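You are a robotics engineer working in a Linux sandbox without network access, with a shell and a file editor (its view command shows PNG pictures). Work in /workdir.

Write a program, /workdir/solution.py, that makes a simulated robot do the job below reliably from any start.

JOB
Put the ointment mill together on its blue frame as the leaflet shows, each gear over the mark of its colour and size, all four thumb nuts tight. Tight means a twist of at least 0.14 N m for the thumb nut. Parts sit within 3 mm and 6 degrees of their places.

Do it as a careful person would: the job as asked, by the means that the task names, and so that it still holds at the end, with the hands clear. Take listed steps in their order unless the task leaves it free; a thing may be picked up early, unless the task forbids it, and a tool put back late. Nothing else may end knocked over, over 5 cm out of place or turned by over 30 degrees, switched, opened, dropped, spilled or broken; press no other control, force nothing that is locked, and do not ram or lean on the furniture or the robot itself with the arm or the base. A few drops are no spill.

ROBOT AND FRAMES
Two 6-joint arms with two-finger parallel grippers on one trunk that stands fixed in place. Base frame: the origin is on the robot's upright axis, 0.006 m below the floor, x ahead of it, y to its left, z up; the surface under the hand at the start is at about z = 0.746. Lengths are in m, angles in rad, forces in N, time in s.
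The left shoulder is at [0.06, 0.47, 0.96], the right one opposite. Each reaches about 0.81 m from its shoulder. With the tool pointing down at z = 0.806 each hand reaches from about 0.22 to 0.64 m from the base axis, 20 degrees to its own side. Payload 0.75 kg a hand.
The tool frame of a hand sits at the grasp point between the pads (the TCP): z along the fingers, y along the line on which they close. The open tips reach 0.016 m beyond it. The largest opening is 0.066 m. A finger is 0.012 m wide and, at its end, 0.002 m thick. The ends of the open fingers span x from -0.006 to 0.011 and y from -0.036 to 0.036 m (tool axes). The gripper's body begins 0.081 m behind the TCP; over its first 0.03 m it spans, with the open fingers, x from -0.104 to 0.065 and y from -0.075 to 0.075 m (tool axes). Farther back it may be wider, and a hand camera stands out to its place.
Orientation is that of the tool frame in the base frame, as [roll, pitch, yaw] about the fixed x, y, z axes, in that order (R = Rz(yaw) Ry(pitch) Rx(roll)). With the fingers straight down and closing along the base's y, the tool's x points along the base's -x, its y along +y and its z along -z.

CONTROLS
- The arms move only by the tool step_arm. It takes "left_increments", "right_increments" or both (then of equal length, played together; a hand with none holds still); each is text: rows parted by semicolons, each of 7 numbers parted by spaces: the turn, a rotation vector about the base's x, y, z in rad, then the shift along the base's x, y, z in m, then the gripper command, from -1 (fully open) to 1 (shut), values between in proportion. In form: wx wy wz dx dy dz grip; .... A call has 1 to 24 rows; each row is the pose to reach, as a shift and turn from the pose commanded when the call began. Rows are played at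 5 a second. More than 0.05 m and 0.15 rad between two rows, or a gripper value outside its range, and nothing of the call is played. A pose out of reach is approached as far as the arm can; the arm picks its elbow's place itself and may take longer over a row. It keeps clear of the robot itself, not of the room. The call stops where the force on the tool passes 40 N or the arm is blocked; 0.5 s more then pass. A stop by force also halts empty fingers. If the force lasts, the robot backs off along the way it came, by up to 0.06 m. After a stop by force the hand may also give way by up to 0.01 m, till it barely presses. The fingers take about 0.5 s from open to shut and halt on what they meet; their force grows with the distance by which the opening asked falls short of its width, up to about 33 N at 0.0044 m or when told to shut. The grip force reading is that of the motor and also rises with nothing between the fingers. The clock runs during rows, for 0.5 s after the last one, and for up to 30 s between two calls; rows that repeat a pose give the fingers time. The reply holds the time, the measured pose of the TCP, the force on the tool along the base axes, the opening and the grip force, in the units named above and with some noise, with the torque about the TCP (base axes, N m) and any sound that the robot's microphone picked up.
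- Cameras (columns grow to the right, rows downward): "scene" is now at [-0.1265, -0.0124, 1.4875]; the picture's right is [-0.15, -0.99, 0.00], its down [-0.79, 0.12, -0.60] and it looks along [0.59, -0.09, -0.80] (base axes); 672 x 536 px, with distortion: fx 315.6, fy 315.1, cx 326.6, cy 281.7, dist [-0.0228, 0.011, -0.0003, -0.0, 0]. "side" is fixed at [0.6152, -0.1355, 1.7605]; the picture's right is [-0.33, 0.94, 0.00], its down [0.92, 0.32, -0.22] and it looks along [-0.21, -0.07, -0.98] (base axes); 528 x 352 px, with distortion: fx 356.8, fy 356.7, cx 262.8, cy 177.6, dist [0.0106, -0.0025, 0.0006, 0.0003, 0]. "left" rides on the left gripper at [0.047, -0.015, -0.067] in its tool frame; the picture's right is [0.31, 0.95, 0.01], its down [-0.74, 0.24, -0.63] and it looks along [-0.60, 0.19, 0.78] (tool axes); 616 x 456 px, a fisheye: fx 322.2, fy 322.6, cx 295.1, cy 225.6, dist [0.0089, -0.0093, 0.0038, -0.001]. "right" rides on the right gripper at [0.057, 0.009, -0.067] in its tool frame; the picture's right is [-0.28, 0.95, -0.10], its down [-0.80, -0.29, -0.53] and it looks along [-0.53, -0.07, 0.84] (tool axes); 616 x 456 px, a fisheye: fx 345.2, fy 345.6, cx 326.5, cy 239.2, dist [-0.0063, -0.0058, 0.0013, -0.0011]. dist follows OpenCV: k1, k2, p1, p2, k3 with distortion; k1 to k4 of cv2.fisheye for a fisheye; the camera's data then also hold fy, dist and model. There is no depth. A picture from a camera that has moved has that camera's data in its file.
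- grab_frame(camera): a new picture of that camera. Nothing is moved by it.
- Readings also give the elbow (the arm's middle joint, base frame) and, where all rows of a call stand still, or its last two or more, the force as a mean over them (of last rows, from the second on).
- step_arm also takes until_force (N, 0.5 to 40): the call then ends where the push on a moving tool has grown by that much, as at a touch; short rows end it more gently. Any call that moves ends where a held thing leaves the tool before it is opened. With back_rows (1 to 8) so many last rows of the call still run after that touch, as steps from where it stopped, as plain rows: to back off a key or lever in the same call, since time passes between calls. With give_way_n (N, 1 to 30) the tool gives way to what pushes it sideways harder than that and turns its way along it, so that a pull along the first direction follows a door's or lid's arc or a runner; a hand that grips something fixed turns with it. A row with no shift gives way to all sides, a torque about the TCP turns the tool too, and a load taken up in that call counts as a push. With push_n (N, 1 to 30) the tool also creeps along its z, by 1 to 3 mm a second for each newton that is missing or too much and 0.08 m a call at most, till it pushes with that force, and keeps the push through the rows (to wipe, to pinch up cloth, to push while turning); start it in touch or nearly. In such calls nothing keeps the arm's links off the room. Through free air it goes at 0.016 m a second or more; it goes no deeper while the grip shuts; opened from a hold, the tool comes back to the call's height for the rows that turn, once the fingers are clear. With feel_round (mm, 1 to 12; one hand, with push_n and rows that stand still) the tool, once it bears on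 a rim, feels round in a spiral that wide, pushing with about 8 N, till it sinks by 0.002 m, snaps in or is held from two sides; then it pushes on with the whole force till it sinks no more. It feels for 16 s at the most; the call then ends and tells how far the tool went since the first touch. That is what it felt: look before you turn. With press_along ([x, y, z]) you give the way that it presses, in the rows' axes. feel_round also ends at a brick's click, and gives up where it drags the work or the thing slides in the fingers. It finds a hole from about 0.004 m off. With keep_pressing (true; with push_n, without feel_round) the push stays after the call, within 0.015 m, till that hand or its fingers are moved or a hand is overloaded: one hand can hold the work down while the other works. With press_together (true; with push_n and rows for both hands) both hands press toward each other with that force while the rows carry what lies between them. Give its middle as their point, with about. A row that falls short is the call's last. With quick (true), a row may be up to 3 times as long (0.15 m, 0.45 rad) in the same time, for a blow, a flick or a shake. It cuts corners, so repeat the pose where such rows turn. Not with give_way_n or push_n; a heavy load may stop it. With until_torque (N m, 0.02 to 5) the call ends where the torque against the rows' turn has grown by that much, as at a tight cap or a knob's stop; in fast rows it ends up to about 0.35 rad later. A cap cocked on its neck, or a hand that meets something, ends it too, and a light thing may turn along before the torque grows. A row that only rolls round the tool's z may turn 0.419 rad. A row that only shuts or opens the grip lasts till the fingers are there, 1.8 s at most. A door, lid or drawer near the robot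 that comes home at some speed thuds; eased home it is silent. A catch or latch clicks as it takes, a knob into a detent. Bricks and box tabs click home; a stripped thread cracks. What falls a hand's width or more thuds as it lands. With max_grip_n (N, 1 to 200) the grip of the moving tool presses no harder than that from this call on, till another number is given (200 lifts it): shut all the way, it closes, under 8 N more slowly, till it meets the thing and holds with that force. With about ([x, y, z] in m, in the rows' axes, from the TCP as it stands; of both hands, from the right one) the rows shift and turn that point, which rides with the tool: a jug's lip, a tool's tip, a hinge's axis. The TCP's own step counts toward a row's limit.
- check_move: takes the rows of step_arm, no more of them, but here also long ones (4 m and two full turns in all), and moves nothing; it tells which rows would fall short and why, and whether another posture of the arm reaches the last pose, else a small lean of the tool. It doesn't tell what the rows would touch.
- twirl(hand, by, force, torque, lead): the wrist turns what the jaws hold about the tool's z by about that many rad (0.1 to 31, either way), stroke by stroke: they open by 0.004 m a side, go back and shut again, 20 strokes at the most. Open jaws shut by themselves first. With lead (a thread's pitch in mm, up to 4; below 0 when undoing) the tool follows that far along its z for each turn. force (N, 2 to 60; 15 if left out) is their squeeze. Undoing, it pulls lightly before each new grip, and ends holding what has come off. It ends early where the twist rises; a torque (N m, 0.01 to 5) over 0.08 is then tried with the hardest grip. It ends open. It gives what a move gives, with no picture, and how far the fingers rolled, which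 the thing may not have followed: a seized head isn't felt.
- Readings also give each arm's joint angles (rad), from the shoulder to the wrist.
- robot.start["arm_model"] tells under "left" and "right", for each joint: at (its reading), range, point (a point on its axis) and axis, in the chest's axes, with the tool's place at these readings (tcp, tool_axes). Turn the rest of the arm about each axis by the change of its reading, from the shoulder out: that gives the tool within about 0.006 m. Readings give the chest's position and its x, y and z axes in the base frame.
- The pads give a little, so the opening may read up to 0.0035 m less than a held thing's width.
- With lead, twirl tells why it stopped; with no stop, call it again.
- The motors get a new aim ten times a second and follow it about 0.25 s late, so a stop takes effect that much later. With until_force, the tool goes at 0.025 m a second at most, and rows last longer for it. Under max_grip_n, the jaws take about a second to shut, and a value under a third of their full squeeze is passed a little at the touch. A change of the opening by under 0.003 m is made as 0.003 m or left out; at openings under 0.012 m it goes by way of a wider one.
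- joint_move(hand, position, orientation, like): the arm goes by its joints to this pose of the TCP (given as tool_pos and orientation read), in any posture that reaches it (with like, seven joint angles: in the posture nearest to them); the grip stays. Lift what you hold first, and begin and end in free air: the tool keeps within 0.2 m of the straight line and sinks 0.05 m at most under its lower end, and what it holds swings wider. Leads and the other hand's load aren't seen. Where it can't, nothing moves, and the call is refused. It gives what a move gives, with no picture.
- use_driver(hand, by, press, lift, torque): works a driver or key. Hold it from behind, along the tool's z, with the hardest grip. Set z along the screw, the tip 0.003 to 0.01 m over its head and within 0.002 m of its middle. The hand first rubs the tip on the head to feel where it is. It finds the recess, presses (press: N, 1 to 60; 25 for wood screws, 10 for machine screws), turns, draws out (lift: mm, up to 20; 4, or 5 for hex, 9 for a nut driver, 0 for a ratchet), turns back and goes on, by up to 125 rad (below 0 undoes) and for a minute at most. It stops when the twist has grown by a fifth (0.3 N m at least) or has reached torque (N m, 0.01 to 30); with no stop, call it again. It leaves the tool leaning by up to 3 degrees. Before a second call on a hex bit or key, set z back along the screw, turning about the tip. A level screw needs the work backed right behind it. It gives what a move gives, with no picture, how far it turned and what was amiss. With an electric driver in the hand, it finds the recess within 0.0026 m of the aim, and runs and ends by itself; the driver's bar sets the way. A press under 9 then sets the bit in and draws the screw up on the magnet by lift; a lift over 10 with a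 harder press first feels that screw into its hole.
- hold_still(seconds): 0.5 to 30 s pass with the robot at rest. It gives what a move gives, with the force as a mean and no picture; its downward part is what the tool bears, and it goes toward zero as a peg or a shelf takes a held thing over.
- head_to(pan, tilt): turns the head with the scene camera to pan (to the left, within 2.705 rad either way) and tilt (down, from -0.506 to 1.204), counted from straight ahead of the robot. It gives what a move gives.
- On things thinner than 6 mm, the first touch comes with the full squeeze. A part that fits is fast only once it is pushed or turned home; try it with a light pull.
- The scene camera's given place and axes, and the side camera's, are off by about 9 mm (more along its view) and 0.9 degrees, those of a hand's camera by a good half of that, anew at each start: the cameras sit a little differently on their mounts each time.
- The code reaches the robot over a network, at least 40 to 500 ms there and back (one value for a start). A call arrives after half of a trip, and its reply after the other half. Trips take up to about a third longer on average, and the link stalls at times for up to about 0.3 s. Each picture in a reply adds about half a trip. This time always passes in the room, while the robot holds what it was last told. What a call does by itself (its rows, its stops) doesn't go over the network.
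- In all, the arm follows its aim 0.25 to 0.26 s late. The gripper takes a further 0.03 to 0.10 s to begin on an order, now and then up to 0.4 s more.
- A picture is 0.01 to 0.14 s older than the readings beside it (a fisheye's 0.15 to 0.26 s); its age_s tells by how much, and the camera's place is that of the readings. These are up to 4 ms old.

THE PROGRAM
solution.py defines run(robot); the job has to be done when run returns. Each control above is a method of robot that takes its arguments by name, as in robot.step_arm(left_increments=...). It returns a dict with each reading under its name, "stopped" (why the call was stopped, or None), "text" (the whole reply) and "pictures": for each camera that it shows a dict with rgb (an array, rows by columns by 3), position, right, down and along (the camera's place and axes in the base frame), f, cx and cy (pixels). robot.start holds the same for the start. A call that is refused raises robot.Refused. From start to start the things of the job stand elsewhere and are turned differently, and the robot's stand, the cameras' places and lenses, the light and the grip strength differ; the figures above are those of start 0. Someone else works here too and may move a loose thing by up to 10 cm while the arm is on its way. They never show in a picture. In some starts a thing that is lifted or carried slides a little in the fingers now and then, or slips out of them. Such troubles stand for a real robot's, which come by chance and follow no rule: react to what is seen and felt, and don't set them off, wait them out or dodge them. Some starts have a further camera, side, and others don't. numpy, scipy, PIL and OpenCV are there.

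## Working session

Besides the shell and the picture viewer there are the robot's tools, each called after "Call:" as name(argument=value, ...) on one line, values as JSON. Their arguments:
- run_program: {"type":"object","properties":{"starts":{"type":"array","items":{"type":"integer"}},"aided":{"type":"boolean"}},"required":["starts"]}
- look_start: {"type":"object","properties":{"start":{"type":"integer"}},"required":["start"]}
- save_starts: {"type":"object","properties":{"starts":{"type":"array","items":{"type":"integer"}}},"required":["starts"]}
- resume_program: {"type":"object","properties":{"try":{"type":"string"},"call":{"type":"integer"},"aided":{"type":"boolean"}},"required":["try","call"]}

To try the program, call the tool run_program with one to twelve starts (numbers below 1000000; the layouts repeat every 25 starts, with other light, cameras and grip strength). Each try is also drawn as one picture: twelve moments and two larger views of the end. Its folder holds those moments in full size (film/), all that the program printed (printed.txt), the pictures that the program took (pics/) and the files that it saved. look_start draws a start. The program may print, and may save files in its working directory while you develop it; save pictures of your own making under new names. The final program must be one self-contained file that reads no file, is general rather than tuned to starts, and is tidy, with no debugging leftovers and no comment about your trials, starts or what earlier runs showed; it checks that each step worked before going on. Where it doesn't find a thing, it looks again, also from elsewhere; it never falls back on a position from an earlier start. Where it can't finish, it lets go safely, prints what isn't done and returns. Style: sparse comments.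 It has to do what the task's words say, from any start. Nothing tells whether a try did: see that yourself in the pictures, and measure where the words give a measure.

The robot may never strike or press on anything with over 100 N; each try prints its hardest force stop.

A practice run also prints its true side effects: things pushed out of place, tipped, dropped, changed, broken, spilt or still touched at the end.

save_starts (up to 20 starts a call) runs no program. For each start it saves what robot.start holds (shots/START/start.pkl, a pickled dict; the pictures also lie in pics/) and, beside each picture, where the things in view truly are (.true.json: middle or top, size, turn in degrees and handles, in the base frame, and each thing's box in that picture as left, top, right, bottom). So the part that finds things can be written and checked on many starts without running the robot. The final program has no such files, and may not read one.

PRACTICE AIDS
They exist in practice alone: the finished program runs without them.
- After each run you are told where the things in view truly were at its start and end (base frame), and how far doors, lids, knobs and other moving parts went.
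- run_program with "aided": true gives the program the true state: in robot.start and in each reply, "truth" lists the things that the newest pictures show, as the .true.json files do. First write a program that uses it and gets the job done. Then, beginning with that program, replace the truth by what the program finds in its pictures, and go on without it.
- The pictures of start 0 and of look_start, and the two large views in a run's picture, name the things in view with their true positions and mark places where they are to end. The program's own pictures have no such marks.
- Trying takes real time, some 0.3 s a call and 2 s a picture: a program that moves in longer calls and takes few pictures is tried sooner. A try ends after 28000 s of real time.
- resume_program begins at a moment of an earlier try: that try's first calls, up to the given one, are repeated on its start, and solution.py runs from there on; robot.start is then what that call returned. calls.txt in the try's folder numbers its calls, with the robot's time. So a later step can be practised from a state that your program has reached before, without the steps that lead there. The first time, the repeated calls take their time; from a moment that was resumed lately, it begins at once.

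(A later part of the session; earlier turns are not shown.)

```bash
cd /workdir && ls -la . src dev && wc -l src/*.py
```

```text
.:
total 56
drwxr-xr-x 10 agent agent  4096 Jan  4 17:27 .
drwxr-xr-x 22 root  root   4096 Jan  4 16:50 ..
drwxr-xr-x  2 agent agent  4096 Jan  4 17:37 dev
drwxr-xr-x  2 agent agent  4096 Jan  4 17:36 old
drwxr-xr-x  2 agent agent  4096 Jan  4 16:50 pics
drwxr-xr-x 14 agent agent  4096 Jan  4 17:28 runs
drwxr-xr-x 27 agent agent  4096 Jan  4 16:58 shots
-rw-r--r--  1 agent agent 15954 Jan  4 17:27 solution.py
drwxr-xr-x  2 agent agent  4096 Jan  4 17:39 src
drwxr-xr-x  3 agent agent  4096 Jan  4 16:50 start0
drwxr-xr-x  2 agent agent  4096 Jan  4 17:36 tmp

dev:
total 116
drwxr-xr-x  2 agent agent 4096 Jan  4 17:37 .
drwxr-xr-x 10 agent agent 4096 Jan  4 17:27 ..
-rw-r--r--  1 agent agent 2435 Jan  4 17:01 base0.py
-rw-r--r--  1 agent agent 3324 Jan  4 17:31 cal.py
-rw-r--r--  1 agent agent 3467 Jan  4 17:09 cams0.pkl
-rw-r--r--  1 agent agent  808 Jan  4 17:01 e1.py
-rw-r--r--  1 agent agent 2017 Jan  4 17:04 e2.py
-rw-r--r--  1 agent agent 2161 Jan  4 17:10 e3.py
-rw-r--r--  1 agent agent 3133 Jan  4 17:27 e4.py
-rw-r--r--  1 agent agent 2695 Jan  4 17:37 feas.py
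-rw-r--r--  1 agent agent  599 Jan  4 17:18 fing.py
-rw-r--r--  1 agent agent 8964 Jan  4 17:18 fit.pkl
-rw-r--r--  1 agent agent 5481 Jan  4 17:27 fitm.py
-rw-r--r--  1 agent agent  608 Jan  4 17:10 kin0.py
-rw-r--r--  1 agent agent 1911 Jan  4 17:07 lay.py
-rw-r--r--  1 agent agent 4838 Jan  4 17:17 models_p.py
-rw-r--r--  1 agent agent  969 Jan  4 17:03 mont.py
-rw-r--r--  1 agent agent 9402 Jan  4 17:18 mounts.pkl
-rw-r--r--  1 agent agent 1740 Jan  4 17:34 off.py
-rw-r--r--  1 agent agent 2986 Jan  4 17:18 par.json
-rw-r--r--  1 agent agent 6738 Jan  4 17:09 tri.py

src:
total 92
drwxr-xr-x  2 agent agent 4096 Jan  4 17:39 .
drwxr-xr-x 10 agent agent 4096 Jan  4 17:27 ..
-rw-r--r--  1 agent agent 2090 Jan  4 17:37 a_geom.py
-rw-r--r--  1 agent agent 8555 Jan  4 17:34 b_shape.py
-rw-r--r--  1 agent agent 8636 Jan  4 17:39 c_models.py
-rw-r--r--  1 agent agent 4768 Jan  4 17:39 d_belief.py
-rw-r--r--  1 agent agent 8295 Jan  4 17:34 e_view.py
-rw-r--r--  1 agent agent 8828 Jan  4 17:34 f_fit.py
-rw-r--r--  1 agent agent 5992 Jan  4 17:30 g_arm.py
-rw-r--r--  1 agent agent 4423 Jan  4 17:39 h_world.py
-rw-r--r--  1 agent agent 4728 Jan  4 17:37 i_plan.py
   97 src/a_geom.py
  157 src/b_shape.py
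  215 src/c_models.py
  135 src/d_belief.py
  156 src/e_view.py
  152 src/f_fit.py
  137 src/g_arm.py
  100 src/h_world.py
   93 src/i_plan.py
 1242 total
```

```bash
cd /workdir && cat src/a_geom.py src/b_shape.py src/c_models.py
```

```text
"""Assembles the ointment mill: fits 3D models of the parts to the pictures and steers each part home by sight."""
import itertools
from collections import namedtuple

import cv2
import numpy as np
from scipy.spatial import ConvexHull
from scipy.spatial.transform import Rotation

MM = 0.001
DEG = np.pi / 180
EX, EY, EZ = np.eye(3)
HANDS = ("left", "right")
OTHER = {"left": "right", "right": "left"}


class Trouble(Exception):
    """A step did not work."""


# ---------------------------------------------------------------- poses

def norm(v):
    return np.linalg.norm(v, axis=-1)


def unit(v):
    v = np.asarray(v, float)
    return v / np.maximum(norm(v), 1e-12)[..., None]


def wrap(angle):
    return (angle + np.pi) % (2 * np.pi) - np.pi


def rot(vector):
    return cv2.Rodrigues(np.asarray(vector, float))[0]


def rotvec(R):
    return Rotation.from_matrix(R[:3, :3]).as_rotvec()


def pose(p=(0, 0, 0), R=None):
    T = np.eye(4)
    T[:3, 3] = p
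    if R is not None:
        T[:3, :3] = R
    return T


def flat_pose(x, y, z, yaw):
    return pose((x, y, z), rot(EZ * yaw))


def inv(T):
    return pose(-T[:3, :3].T @ T[:3, 3], T[:3, :3].T)


def apply(T, points):
    return np.asarray(points, float) @ T[:3, :3].T + T[:3, 3]


def shifted(T, d):
    return pose(T[:3, 3] + d, T[:3, :3])


def nudged(T, step):
    return pose(T[:3, 3] + step[:3], rot(step[3:]) @ T[:3, :3])


def turned(T, vector, point):
    R = rot(vector)
    return pose(point + R @ (T[:3, 3] - point), R @ T[:3, :3])


def gap(A, B):
    """The shift and turn that take pose B to pose A."""
    return np.r_[A[:3, 3] - B[:3, 3], rotvec(A[:3, :3] @ B[:3, :3].T)]


def yaw_of(T):
    return np.arctan2(T[1, 0] - T[0, 1], T[0, 0] + T[1, 1])


def tilt_of(T):
    return np.arccos(np.clip(T[2, 2], -1, 1))


def swing(a, b):
    """The shortest turn from direction a to direction b."""
    axis = np.cross(a, b)
    if norm(axis) < 1e-9:
        return np.zeros(3) if a @ b > 0 else np.pi * unit(np.cross(a, np.eye(3)[np.argmin(abs(a))]))
    return unit(axis) * np.arctan2(norm(axis), a @ b)


# ---------------------------------------------------------------- shapes

PAINTS = ("blue", "yellow", "red", "green", "brass", "black", "white", "steel")


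class Shape:
    """A solid made of convex pieces (given in mm), sampled along the edges that a camera can see."""

    def __init__(self, spacing=3.0, creases=0.5):
        self.spacing, self.creases = spacing, creases
        self.pieces, self.planes, self.paints, self.rows, self.wire = [], [], [], [], []

    def _sample(self, centres, tangents, n1=0.0, n2=0.0, radius=0.0, side=0.0, piece=-1, weight=1.0):
        rows = np.zeros((len(centres), 16))
        rows[:, 0:3], rows[:, 3:6], rows[:, 6:9], rows[:, 9:12] = centres, tangents, n1, n2
        rows[:, 12:] = radius, side, piece, weight
        self.rows.append(rows)

    def _between(self, a, b, spacing=None):
        count = max(1, round(norm(b - a) / (spacing or self.spacing)))
        return a + (np.arange(count)[:, None] + 0.5) / count * (b - a)

    def _spokes(self, axis, radius, count=None):
        count = count or max(12, round(2 * np.pi * radius / self.spacing))
        u = unit(np.cross(axis, np.eye(3)[np.argmin(abs(axis))]))
        angle = np.arange(count)[:, None] * 2 * np.pi / count
        return np.cos(angle) * u + np.sin(angle) * np.cross(axis, u)

    def solid(self, corners, paint):
        hull = ConvexHull(corners)
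        self.pieces.append(hull.points[hull.vertices])
        self.planes.append(np.unique(hull.equations.round(5), axis=0))
        self.paints.append(paint)
        edges = [(*hull.points[np.intersect1d(hull.simplices[i], hull.simplices[j])], *hull.equations[[i, j], :3])
                 for i, neighbours in enumerate(hull.neighbors) for j in neighbours[neighbours > i]
                 if hull.equations[i, :3] @ hull.equations[j, :3] < 0.97]
        self.wire += [self.pieces[-1]] + [self._between(a, b, 5.0) for a, b, _, _ in edges]
        return edges

    def block(self, corners, paint, bevel=0.0):
        for a, b, n1, n2 in self.solid(np.array(corners, float), paint):
            if norm(b - a) > 3.1:
                centres = self._between(a, b) - bevel * (n1 + n2) / (1 + n1 @ n2)
                self._sample(centres, unit(b - a), n1, n2, bevel, piece=len(self.pieces) - 1)

    def box(self, xs, ys, zs, paint, bevel=0.0):
        self.block(list(itertools.product(xs, ys, zs)), paint, bevel)

    def prism(self, xs, outline, paint, bevel=0.0):
        self.block([(x, y, z) for x in xs for y, z in outline], paint, bevel)

    def drum(self, a, b, radius, paint, bevel=0.0, weight=1.0, rims=(True, True)):
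        a, b = np.array(a, float), np.array(b, float)
        axis = unit(b - a)
        rim = radius * self._spokes(axis, radius, 16 if radius > 8 else 8)
        self.solid(np.vstack([a + rim, b + rim]), paint)
        piece = len(self.pieces) - 1
        for side in (-1, 1):
            self._sample(self._between(a + bevel * axis, b - bevel * axis), axis, radius=radius, side=side,
                         piece=piece, weight=weight)
        spokes = self._spokes(axis, radius)
        for end, out, wanted in zip((a, b), (-axis, axis), rims):
            if wanted:
                self._sample(end - bevel * out + (radius - bevel) * spokes, np.cross(axis, spokes), spokes, out,
                             bevel, piece=piece, weight=weight)

    def ring(self, centre, axis, radius, weight=1.0):
        spokes = self._spokes(axis, radius)
        self._sample(np.array(centre) + radius * spokes, np.cross(axis, spokes), axis, axis, weight=weight)

    def patch(self, xs, ys, z):
        corners = np.array([(xs[0], ys[0], z), (xs[1], ys[0], z), (xs[1], ys[1], z), (xs[0], ys[1], z)], float)
        for a, b in zip(corners, np.roll(corners, 1, 0)):
            self._sample(self._between(a, b), unit(b - a), EZ, EZ)

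    def finish(self, folds=1):
        """`folds` tells how often the shape looks about the same in a turn about its z."""
        self.folds = folds
        self.first = np.cumsum([0] + [len(p) for p in self.planes[:-1]])
        self.faces = np.vstack(self.planes) * [1, 1, 1, MM]
        self.pieces = [p * MM for p in self.pieces]
        self.corners = np.vstack(self.pieces)
        self.corners = self.corners[ConvexHull(self.corners).vertices]
        self.middle = (self.corners.min(0) + self.corners.max(0)) / 2
        self.half = self.corners.max(0) - self.middle
        self.reach = norm(self.corners - self.middle).max()
        rows = np.vstack(self.rows)
        rows[:, [0, 1, 2, 12]] *= MM
        rows = rows[self._is_crease(rows)]
        self.centre, self.tangent, self.n1, self.n2 = (rows[:, i:i + 3] for i in (0, 3, 6, 9))
        self.radius, self.side, self.piece, self.weight = rows[:, 12:].T
        wire = np.vstack(self.wire) * MM
        self.wire = wire[self.distance(wire) > -0.2 * MM]
        self.inside = self._inside()
        return self

    def _inside(self):
        """Points inside the pieces, a fair share of them for each paint."""
        rng, points = np.random.default_rng(0), []
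        sizes = np.array([np.prod(np.sort(np.ptp(piece, axis=0))[1:]) for piece in self.pieces])
        for paint in sorted(set(self.paints)):
            chance = sizes * (np.array(self.paints) == paint)
            for i in rng.choice(len(sizes), round(6 + 30 * chance.sum() / sizes.sum()), p=chance / chance.sum()):
                points.append(rng.dirichlet(np.full(len(self.pieces[i]), 3 / len(self.pieces[i]))) @ self.pieces[i])
        return np.array(points)

    def _is_crease(self, rows):
        """False for edges that lie inside the solid or in a flat joint between two pieces."""
        n1, n2 = rows[:, 6:9], rows[:, 9:12]
        corner = rows[:, :3] + rows[:, 12:13] * (n1 + n2) / (1 + (n1 * n2).sum(1, keepdims=True))
        across = np.cross(rows[:, 3:6], n1)
        filled = sum((self.distance(corner + 0.1 * MM * (np.cos(a) * n1 + np.sin(a) * across)) < 0).astype(int)
                     for a in (np.arange(24) + 0.5) * np.pi / 12)
        return (rows[:, 13] != 0) | (rows[:, 14] < 0) | ((filled != 12) & (filled < 23))

    def distance(self, points):
        """About how far points lie outside the solid (below 0 inside)."""
        height = points @ self.faces[:, :3].T + self.faces[:, 3]
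        return np.maximum.reduceat(height, self.first, axis=1).min(1)

    def crossings(self, eye, points, grow):
        """For each point and piece, where the line from the eye enters the piece (0 to 1, or infinity)."""
        start = self.faces[:, :3] @ eye + self.faces[:, 3] - grow
        rate = (points - eye) @ self.faces[:, :3].T
        rate[abs(rate) < 1e-12] = 1e-12
        t = -start / rate
        enter = np.maximum.reduceat(np.where(rate < 0, t, 0), self.first, axis=1)
        leave = np.minimum.reduceat(np.where(rate > 0, t, 1), self.first, axis=1)
        return np.where(np.maximum(enter, 0) < np.minimum(leave, 1), enter, np.inf)

    def surface(self, eye):
        """Points of the surface seen from the eye, and the number of each one's paint."""
        enter = self.crossings(eye, self.inside, 0.1 * MM)
        paints = np.array([PAINTS.index(paint) for paint in self.paints])
        return eye + enter.min(1, keepdims=True) * (self.inside - eye), paints[enter.argmin(1)]

    def outline(self, eye):
        """The edge points seen from the eye: places, tangents and weights."""
        sight = eye - self.centre
        sight -= (sight * self.tangent).sum(1, keepdims=True) * self.tangent
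        lean = np.minimum(self.radius / np.maximum(norm(sight), 1e-9), 1)[:, None]
        sight = unit(sight)
        front1, front2 = (sight * self.n1).sum(1), (sight * self.n2).sum(1)
        bisector = unit(self.n1 + self.n2)
        out = np.cross(self.tangent, sight)
        out *= np.where(self.side != 0, self.side, np.sign((out * bisector).sum(1)))[:, None]
        out = out * np.sqrt(1 - lean ** 2) + sight * lean
        contour = (self.side != 0) | (front1 * front2 < 0)
        points = self.centre + self.radius[:, None] * np.where(contour[:, None], out, bisector)
        weight = self.weight * np.where(contour | (self.piece < 0), 1, self.creases)
        seen = np.flatnonzero(((contour & (lean[:, 0] < 0.9)) | (np.minimum(front1, front2) > 0.1)) & (weight > 0))
        hidden = np.isfinite(self.crossings(eye, points[seen] + 0.6 * MM * sight[seen], -0.4 * MM))
        hidden &= self.piece[seen, None] != np.arange(len(self.pieces))
        seen = seen[~hidden.any(1)]
        return points[seen], self.tangent[seen], weight[seen]


# ---------------------------------------------------------------- the kit (mm; x right, y to the rear, z up)

def frame_shape():
    s = Shape(4.0)
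    s.box((-102, 102), (-119, 119), (0, 12), "blue", 1.2)
    s.box((-53.5, 53.5), (89, 108.7), (12, 57.7), "blue", 0.9)
    teeth = ((-47, -17.6), (5.6, 19.4), (42.6, 56.4), (79.6, 108.7))
    for side in (-1, 1):
        xs = (53.5 * side, 70.2 * side)
        s.box(xs, (-47, 108.7), (12, 70), "blue", 0.9)
        for i, (a, b) in enumerate(teeth):
            s.prism(xs, [(a, 70), (b, 70), (a, 86), (b, 86), (a + 2 * (i > 0), 88.1), (b - 2 * (i < 3), 88.1)],
                    "blue", 0.9)
        for end in (-1, 1):
            s.drum((62 * side, 31 + 69 * end, 88), (62 * side, 31 + 69 * end, 134), 2.9, "steel", 0.8)
            s.drum((87 * side, 31 + 74 * end, 12), (87 * side, 31 + 74 * end, 22), 3, "steel", 0.8)
        s.drum((12 * side, -43, 12), (12 * side, -43, 22), 3, "steel", 0.8)
        s.patch((73.8 * side, 96.3 * side), (-34.3, 96.1), 12.2)
    for side, y, half in ((1, -6, 12), (1, 31, 20.8), (-1, 31, 11), (-1, 68, 22)):
        s.patch((76.2 * side, 93.9 * side), (y - half, y + half), 12.2)
    s.patch((-97.3, -34.8), (-107.6, -87.1), 12.2)
    s.ring((0, -87.4, 16.6), EZ, 26.4)
    s.ring((0, -87.4, 16.6), EZ, 28.8, 0.5)
    return s.finish()


def roller_shape(red, green):
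    s = Shape()
    s.drum((-52.2, 0, 0), (52.2, 0, 0), 18.1, "white", 1.8)
    for side, radius, paint in ((-1, red, "red"), (1, green, "green")):
        s.box((54.3 * side, 69.9 * side), (-10.9, 10.9), (-12.2, 12.2), "brass", 0.3)
        s.box((54.6 * side, 69.7 * side), (-5.9, 5.9), (12.2, 30), "brass", 0.3)
        if radius:
            s.drum((78 * side, 0, 0), (86 * side, 0, 0), radius, paint, weight=0.5)
    return s.finish()


def cradle_shape():
    s = Shape(5.0)
    s.box((-72, 72), (-90, 90), (0, 6), "brass")
    for side in (-1, 1):
        s.box((54 * side, 70 * side), (-88, 88), (6, 24), "brass")
    return s.finish(2)


def bar_shape():
    s = Shape()
    s.box((-9, 9), (-80, 80), (0, 11.9), "steel", 0.3)
    s.drum((0, 18.5, 11.9), (0, 18.5, 21), 2.6, "steel", 0.8)
    for y in (-69, 69):
        s.ring((0, y, 11.9), EZ, 3.2, 1.5)
    return s.finish(2)


def guard_shape():
    s = Shape(4.0)
    s.box((7.8, 11), (-66, 66), (0, 98), "yellow", 1)
    s.box((-11, 11), (-82, 82), (98, 101), "yellow", 1)
    for end in (-1, 1):
        s.box((-11, 11), (66 * end, 82 * end), (0, 98), "yellow", 1)
    s.box((3.2, 8.8), (-21.7, 21.7), (101, 121), "yellow", 1)
    return s.finish(2)


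def hopper_shape():
    s = Shape()
    corners = ((1, 1), (1, -1), (-1, -1), (-1, 1))
    for i in range(4):
        s.block([(a * (x - wall), b * (y - wall), z) for a, b in (corners[i], corners[i - 1])
                 for x, y, z in ((44, 8.1, 0), (50, 23, 42)) for wall in (0, 2.1)], "steel")
    for side in (-1, 1):
        s.box((46.2 * side, 71 * side), (-9.8, 9.8), (18.2, 21.5), "steel")
        s.ring((62 * side, 0, 21.5), EZ, 3.6)
    return s.finish(2)


def chute_shape():
    s = Shape()
    s.box((-21.9, 21.9), (-8.8, 8.8), (0, 42.5), "black", 0.5)
    ends = ((18.6, -28, 41), (48.6, 16, 61.3))
    s.block([(side * x, y, z - d) for x, y, z in ends for side in (-1, 1) for d in (0, 3.3)], "steel")
    for side in (-1, 1):
        s.block([(side * (x - w), y, z + d) for x, y, z in ends for w in (0, 2.6) for d in (0, 11.9)], "steel")
    return s.finish()


def pot_shape():
    s = Shape()
    s.drum((0, 0, 0), (0, 0, 32.1), 25, "steel")
    s.ring((0, 0, 32.1), EZ, 22.2)
    return s.finish(99)


def nut_shape():
    s = Shape(2.0)
    s.drum((0, 0, 5), (0, 0, 16.2), 13, "black", 2.2)
    s.drum((0, 0, 0), (0, 0, 5), 7.4, "black", rims=(True, False))
    s.ring((0, 0, 16.2), EZ, 2.9)
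    s.ring((0, 0, 0), -EZ, 2.9)
    return s.finish(99)


# ---------------------------------------------------------------- the hand (mm, tool axes)

WEDGE = np.array([(-1.5, 0, 15.7), (8.4, 0, 15.7), (8.4, 1.6, 15.7), (-1.5, 1.6, 15.7),
                  (-14.3, 3.4, -21.6), (16, 3.4, -21.6), (16, 17.5, -21.6), (-14.3, 17.5, -21.6)])


def finger_shape(side):
    s = Shape(1.5, creases=0.0)
    knee = [(x, y, -44) for x in (-22, 22) for y in (5.3, 27)]
    root = [(x, y, z) for x, z in ((-24, -50), (30, -49), (34, -58), (-24, -81), (28, -81)) for y in (5.3, 34)]
    for corners in (WEDGE, np.vstack([WEDGE[4:], knee]), np.vstack([knee, root])):
        s.block(corners * [1, side, 1], "black")
    s.finish()
    s.weight = s.weight * (s.centre[:, 2] > -20 * MM)
    return s


def palm_shape():
    s = Shape(8.0)
    s.box((-32, 32), (-75, 75), (-108, -81), "black")
    s.box((-106, -32), (-26, 26), (-142, -93), "black")
    s.box((32, 70), (-30, 30), (-100, -62), "black")
    s.box((-35, 35), (-35, 35), (-230, -108), "black")
    return s.finish()


def link_shape():
    s = Shape(20.0)
    s.box((-32, 32), (-32, 32), (-320, 0), "black")
    return s.finish()


def stand_shape():
    s = Shape(200.0)
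    s.box((0, 172), (-500, 500), (740, 835), "black")
    return s.finish()


TIP = WEDGE[:2].mean(0) * MM
FINGERS = {side: finger_shape(side) for side in (-1, 1)}
PALM, LINK, STAND = palm_shape(), link_shape(), stand_shape()


# ---------------------------------------------------------------- how each part is held and where it goes

Grasp = namedtuple("Grasp", "R point back width play cost")


class Kind:
    """A sort of part. It fits its place in `turns` attitudes, meets it `entry` above it and comes in by `gate`."""

    def __init__(self, name, shape, holds, turns=1, entry=0, gate=(0, 0, 0)):
        self.name, self.shape, self.grasps, self.turns = name, shape, list(holds), turns
        self.entry, self.gate = entry * MM, np.array(gate) * MM


def grasps(point, across, into, width, play, leans, cost=0.0):
    """Holds with the fingertips down to `point`, closing along `across` and leaning about that line."""
    for lean, flip in itertools.product(np.array(leans) * DEG, (1, -1)):
        y, z = flip * across, rot(across * lean) @ into
        R = np.c_[np.cross(y, z), y, z]
        yield Grasp(R, np.array(point) * MM, R @ TIP + into * 5 * MM * abs(np.sin(lean)), width * MM, play * MM, cost)


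def roller_grasps():
    for x, roll in itertools.product((-15, 0, 15), range(-42, 43, 7)):
        R = rot(EX * roll * DEG)
        yield from grasps(x * EX - 7 * R[:, 2], R[:, 1], -R[:, 2], 36.2, 9, range(-40, 41, 10), abs(x) / 30)


def round_grasps(height, width, play):
    for yaw in range(0, 180, 20):
        yield from grasps(EZ * height, rot(EZ * yaw * DEG) @ EX, -EZ, width, play, range(-40, 41, 10))


def chute_grasps():
    for side, along in itertools.product((-1, 1), (0.35, 0.5, 0.65)):
        point = (side * (17.3 + 30 * along), -28 + 44 * along, 44.5 + 20.3 * along)
        yield from grasps(point, unit((44, -30 * side, 0)), -EZ, 2.2, 14, range(-40, 41, 10), 2 * (0.65 - along))


def line_grasps(points, across, width, play, costs):
    return [grasp for point, cost in zip(points, costs)
            for grasp in grasps(point, across, -EZ, width, play, range(-56, 57, 8), cost)]


def roller_kind(name, red, green):
    return Kind(name, roller_shape(red, green), roller_grasps(), 1, 24, (0, 0, 38))


FRAME = Kind("frame", frame_shape(), line_grasps([(x, -31, 58) for x in (-62, 62)], EX, 16.7, 22, (0, 0)))
DRIVE = roller_kind("drive roller", 12.9, 22.7)
FEED = roller_kind("feed roller", 24.2, 0)
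OUTLET = roller_kind("outlet roller", 0, 14.2)
POT = Kind("pot", pot_shape(), round_grasps(15, 50, 16), 18, 5, (0, -3, 20))
CHUTE = Kind("chute", chute_shape(), chute_grasps(), 1, 10, (0, -4, 26))
GUARD = Kind("guard", guard_shape(), line_grasps([(6, 0, 104)], EX, 5.6, 20, [0]), 1, 10, (12, 0, 26))
BAR = Kind("clamp bar", bar_shape(), line_grasps([(0, y, 2.5) for y in (0, -20, 20)], EX, 18, 12, (0, 1, 1)), 1, 22,
           (0, 0, 38))
NUT = Kind("thumb nut", nut_shape(), round_grasps(3, 26, 14), 18, 10, (0, 0, 25))
HOPPER = Kind("hopper", hopper_shape(), line_grasps([(0, 0, 27)], EY, 46, 18, [0]), 2, 9, (0, 0, 32))
ROLLERS = (DRIVE, FEED, OUTLET)
CRADLE, CRADLE_HEIGHT = cradle_shape(), 36 * MM

# The leaflet's steps: a part, and its place on the frame (x, y, z in mm, turn in degrees).
STEPS = [(DRIVE, (0, 31, 82, 0)), (FEED, (0, 68, 82, 0)), (OUTLET, (0, -6, 82, 0)),
         (POT, (0, -87.4, 12, 0)), (CHUTE, (0, -43, 12, 0)),
         (GUARD, (-87, 31, 12, 180)), (GUARD, (87, 31, 12, 0)),
         (BAR, (-62, 31, 112, 0)), (BAR, (62, 31, 112, 0)),
         *[(NUT, (x, y, 124, 0)) for y in (100, -38) for x in (62, -62)],
         (HOPPER, (0, 49.5, 105.7, 0))]
```

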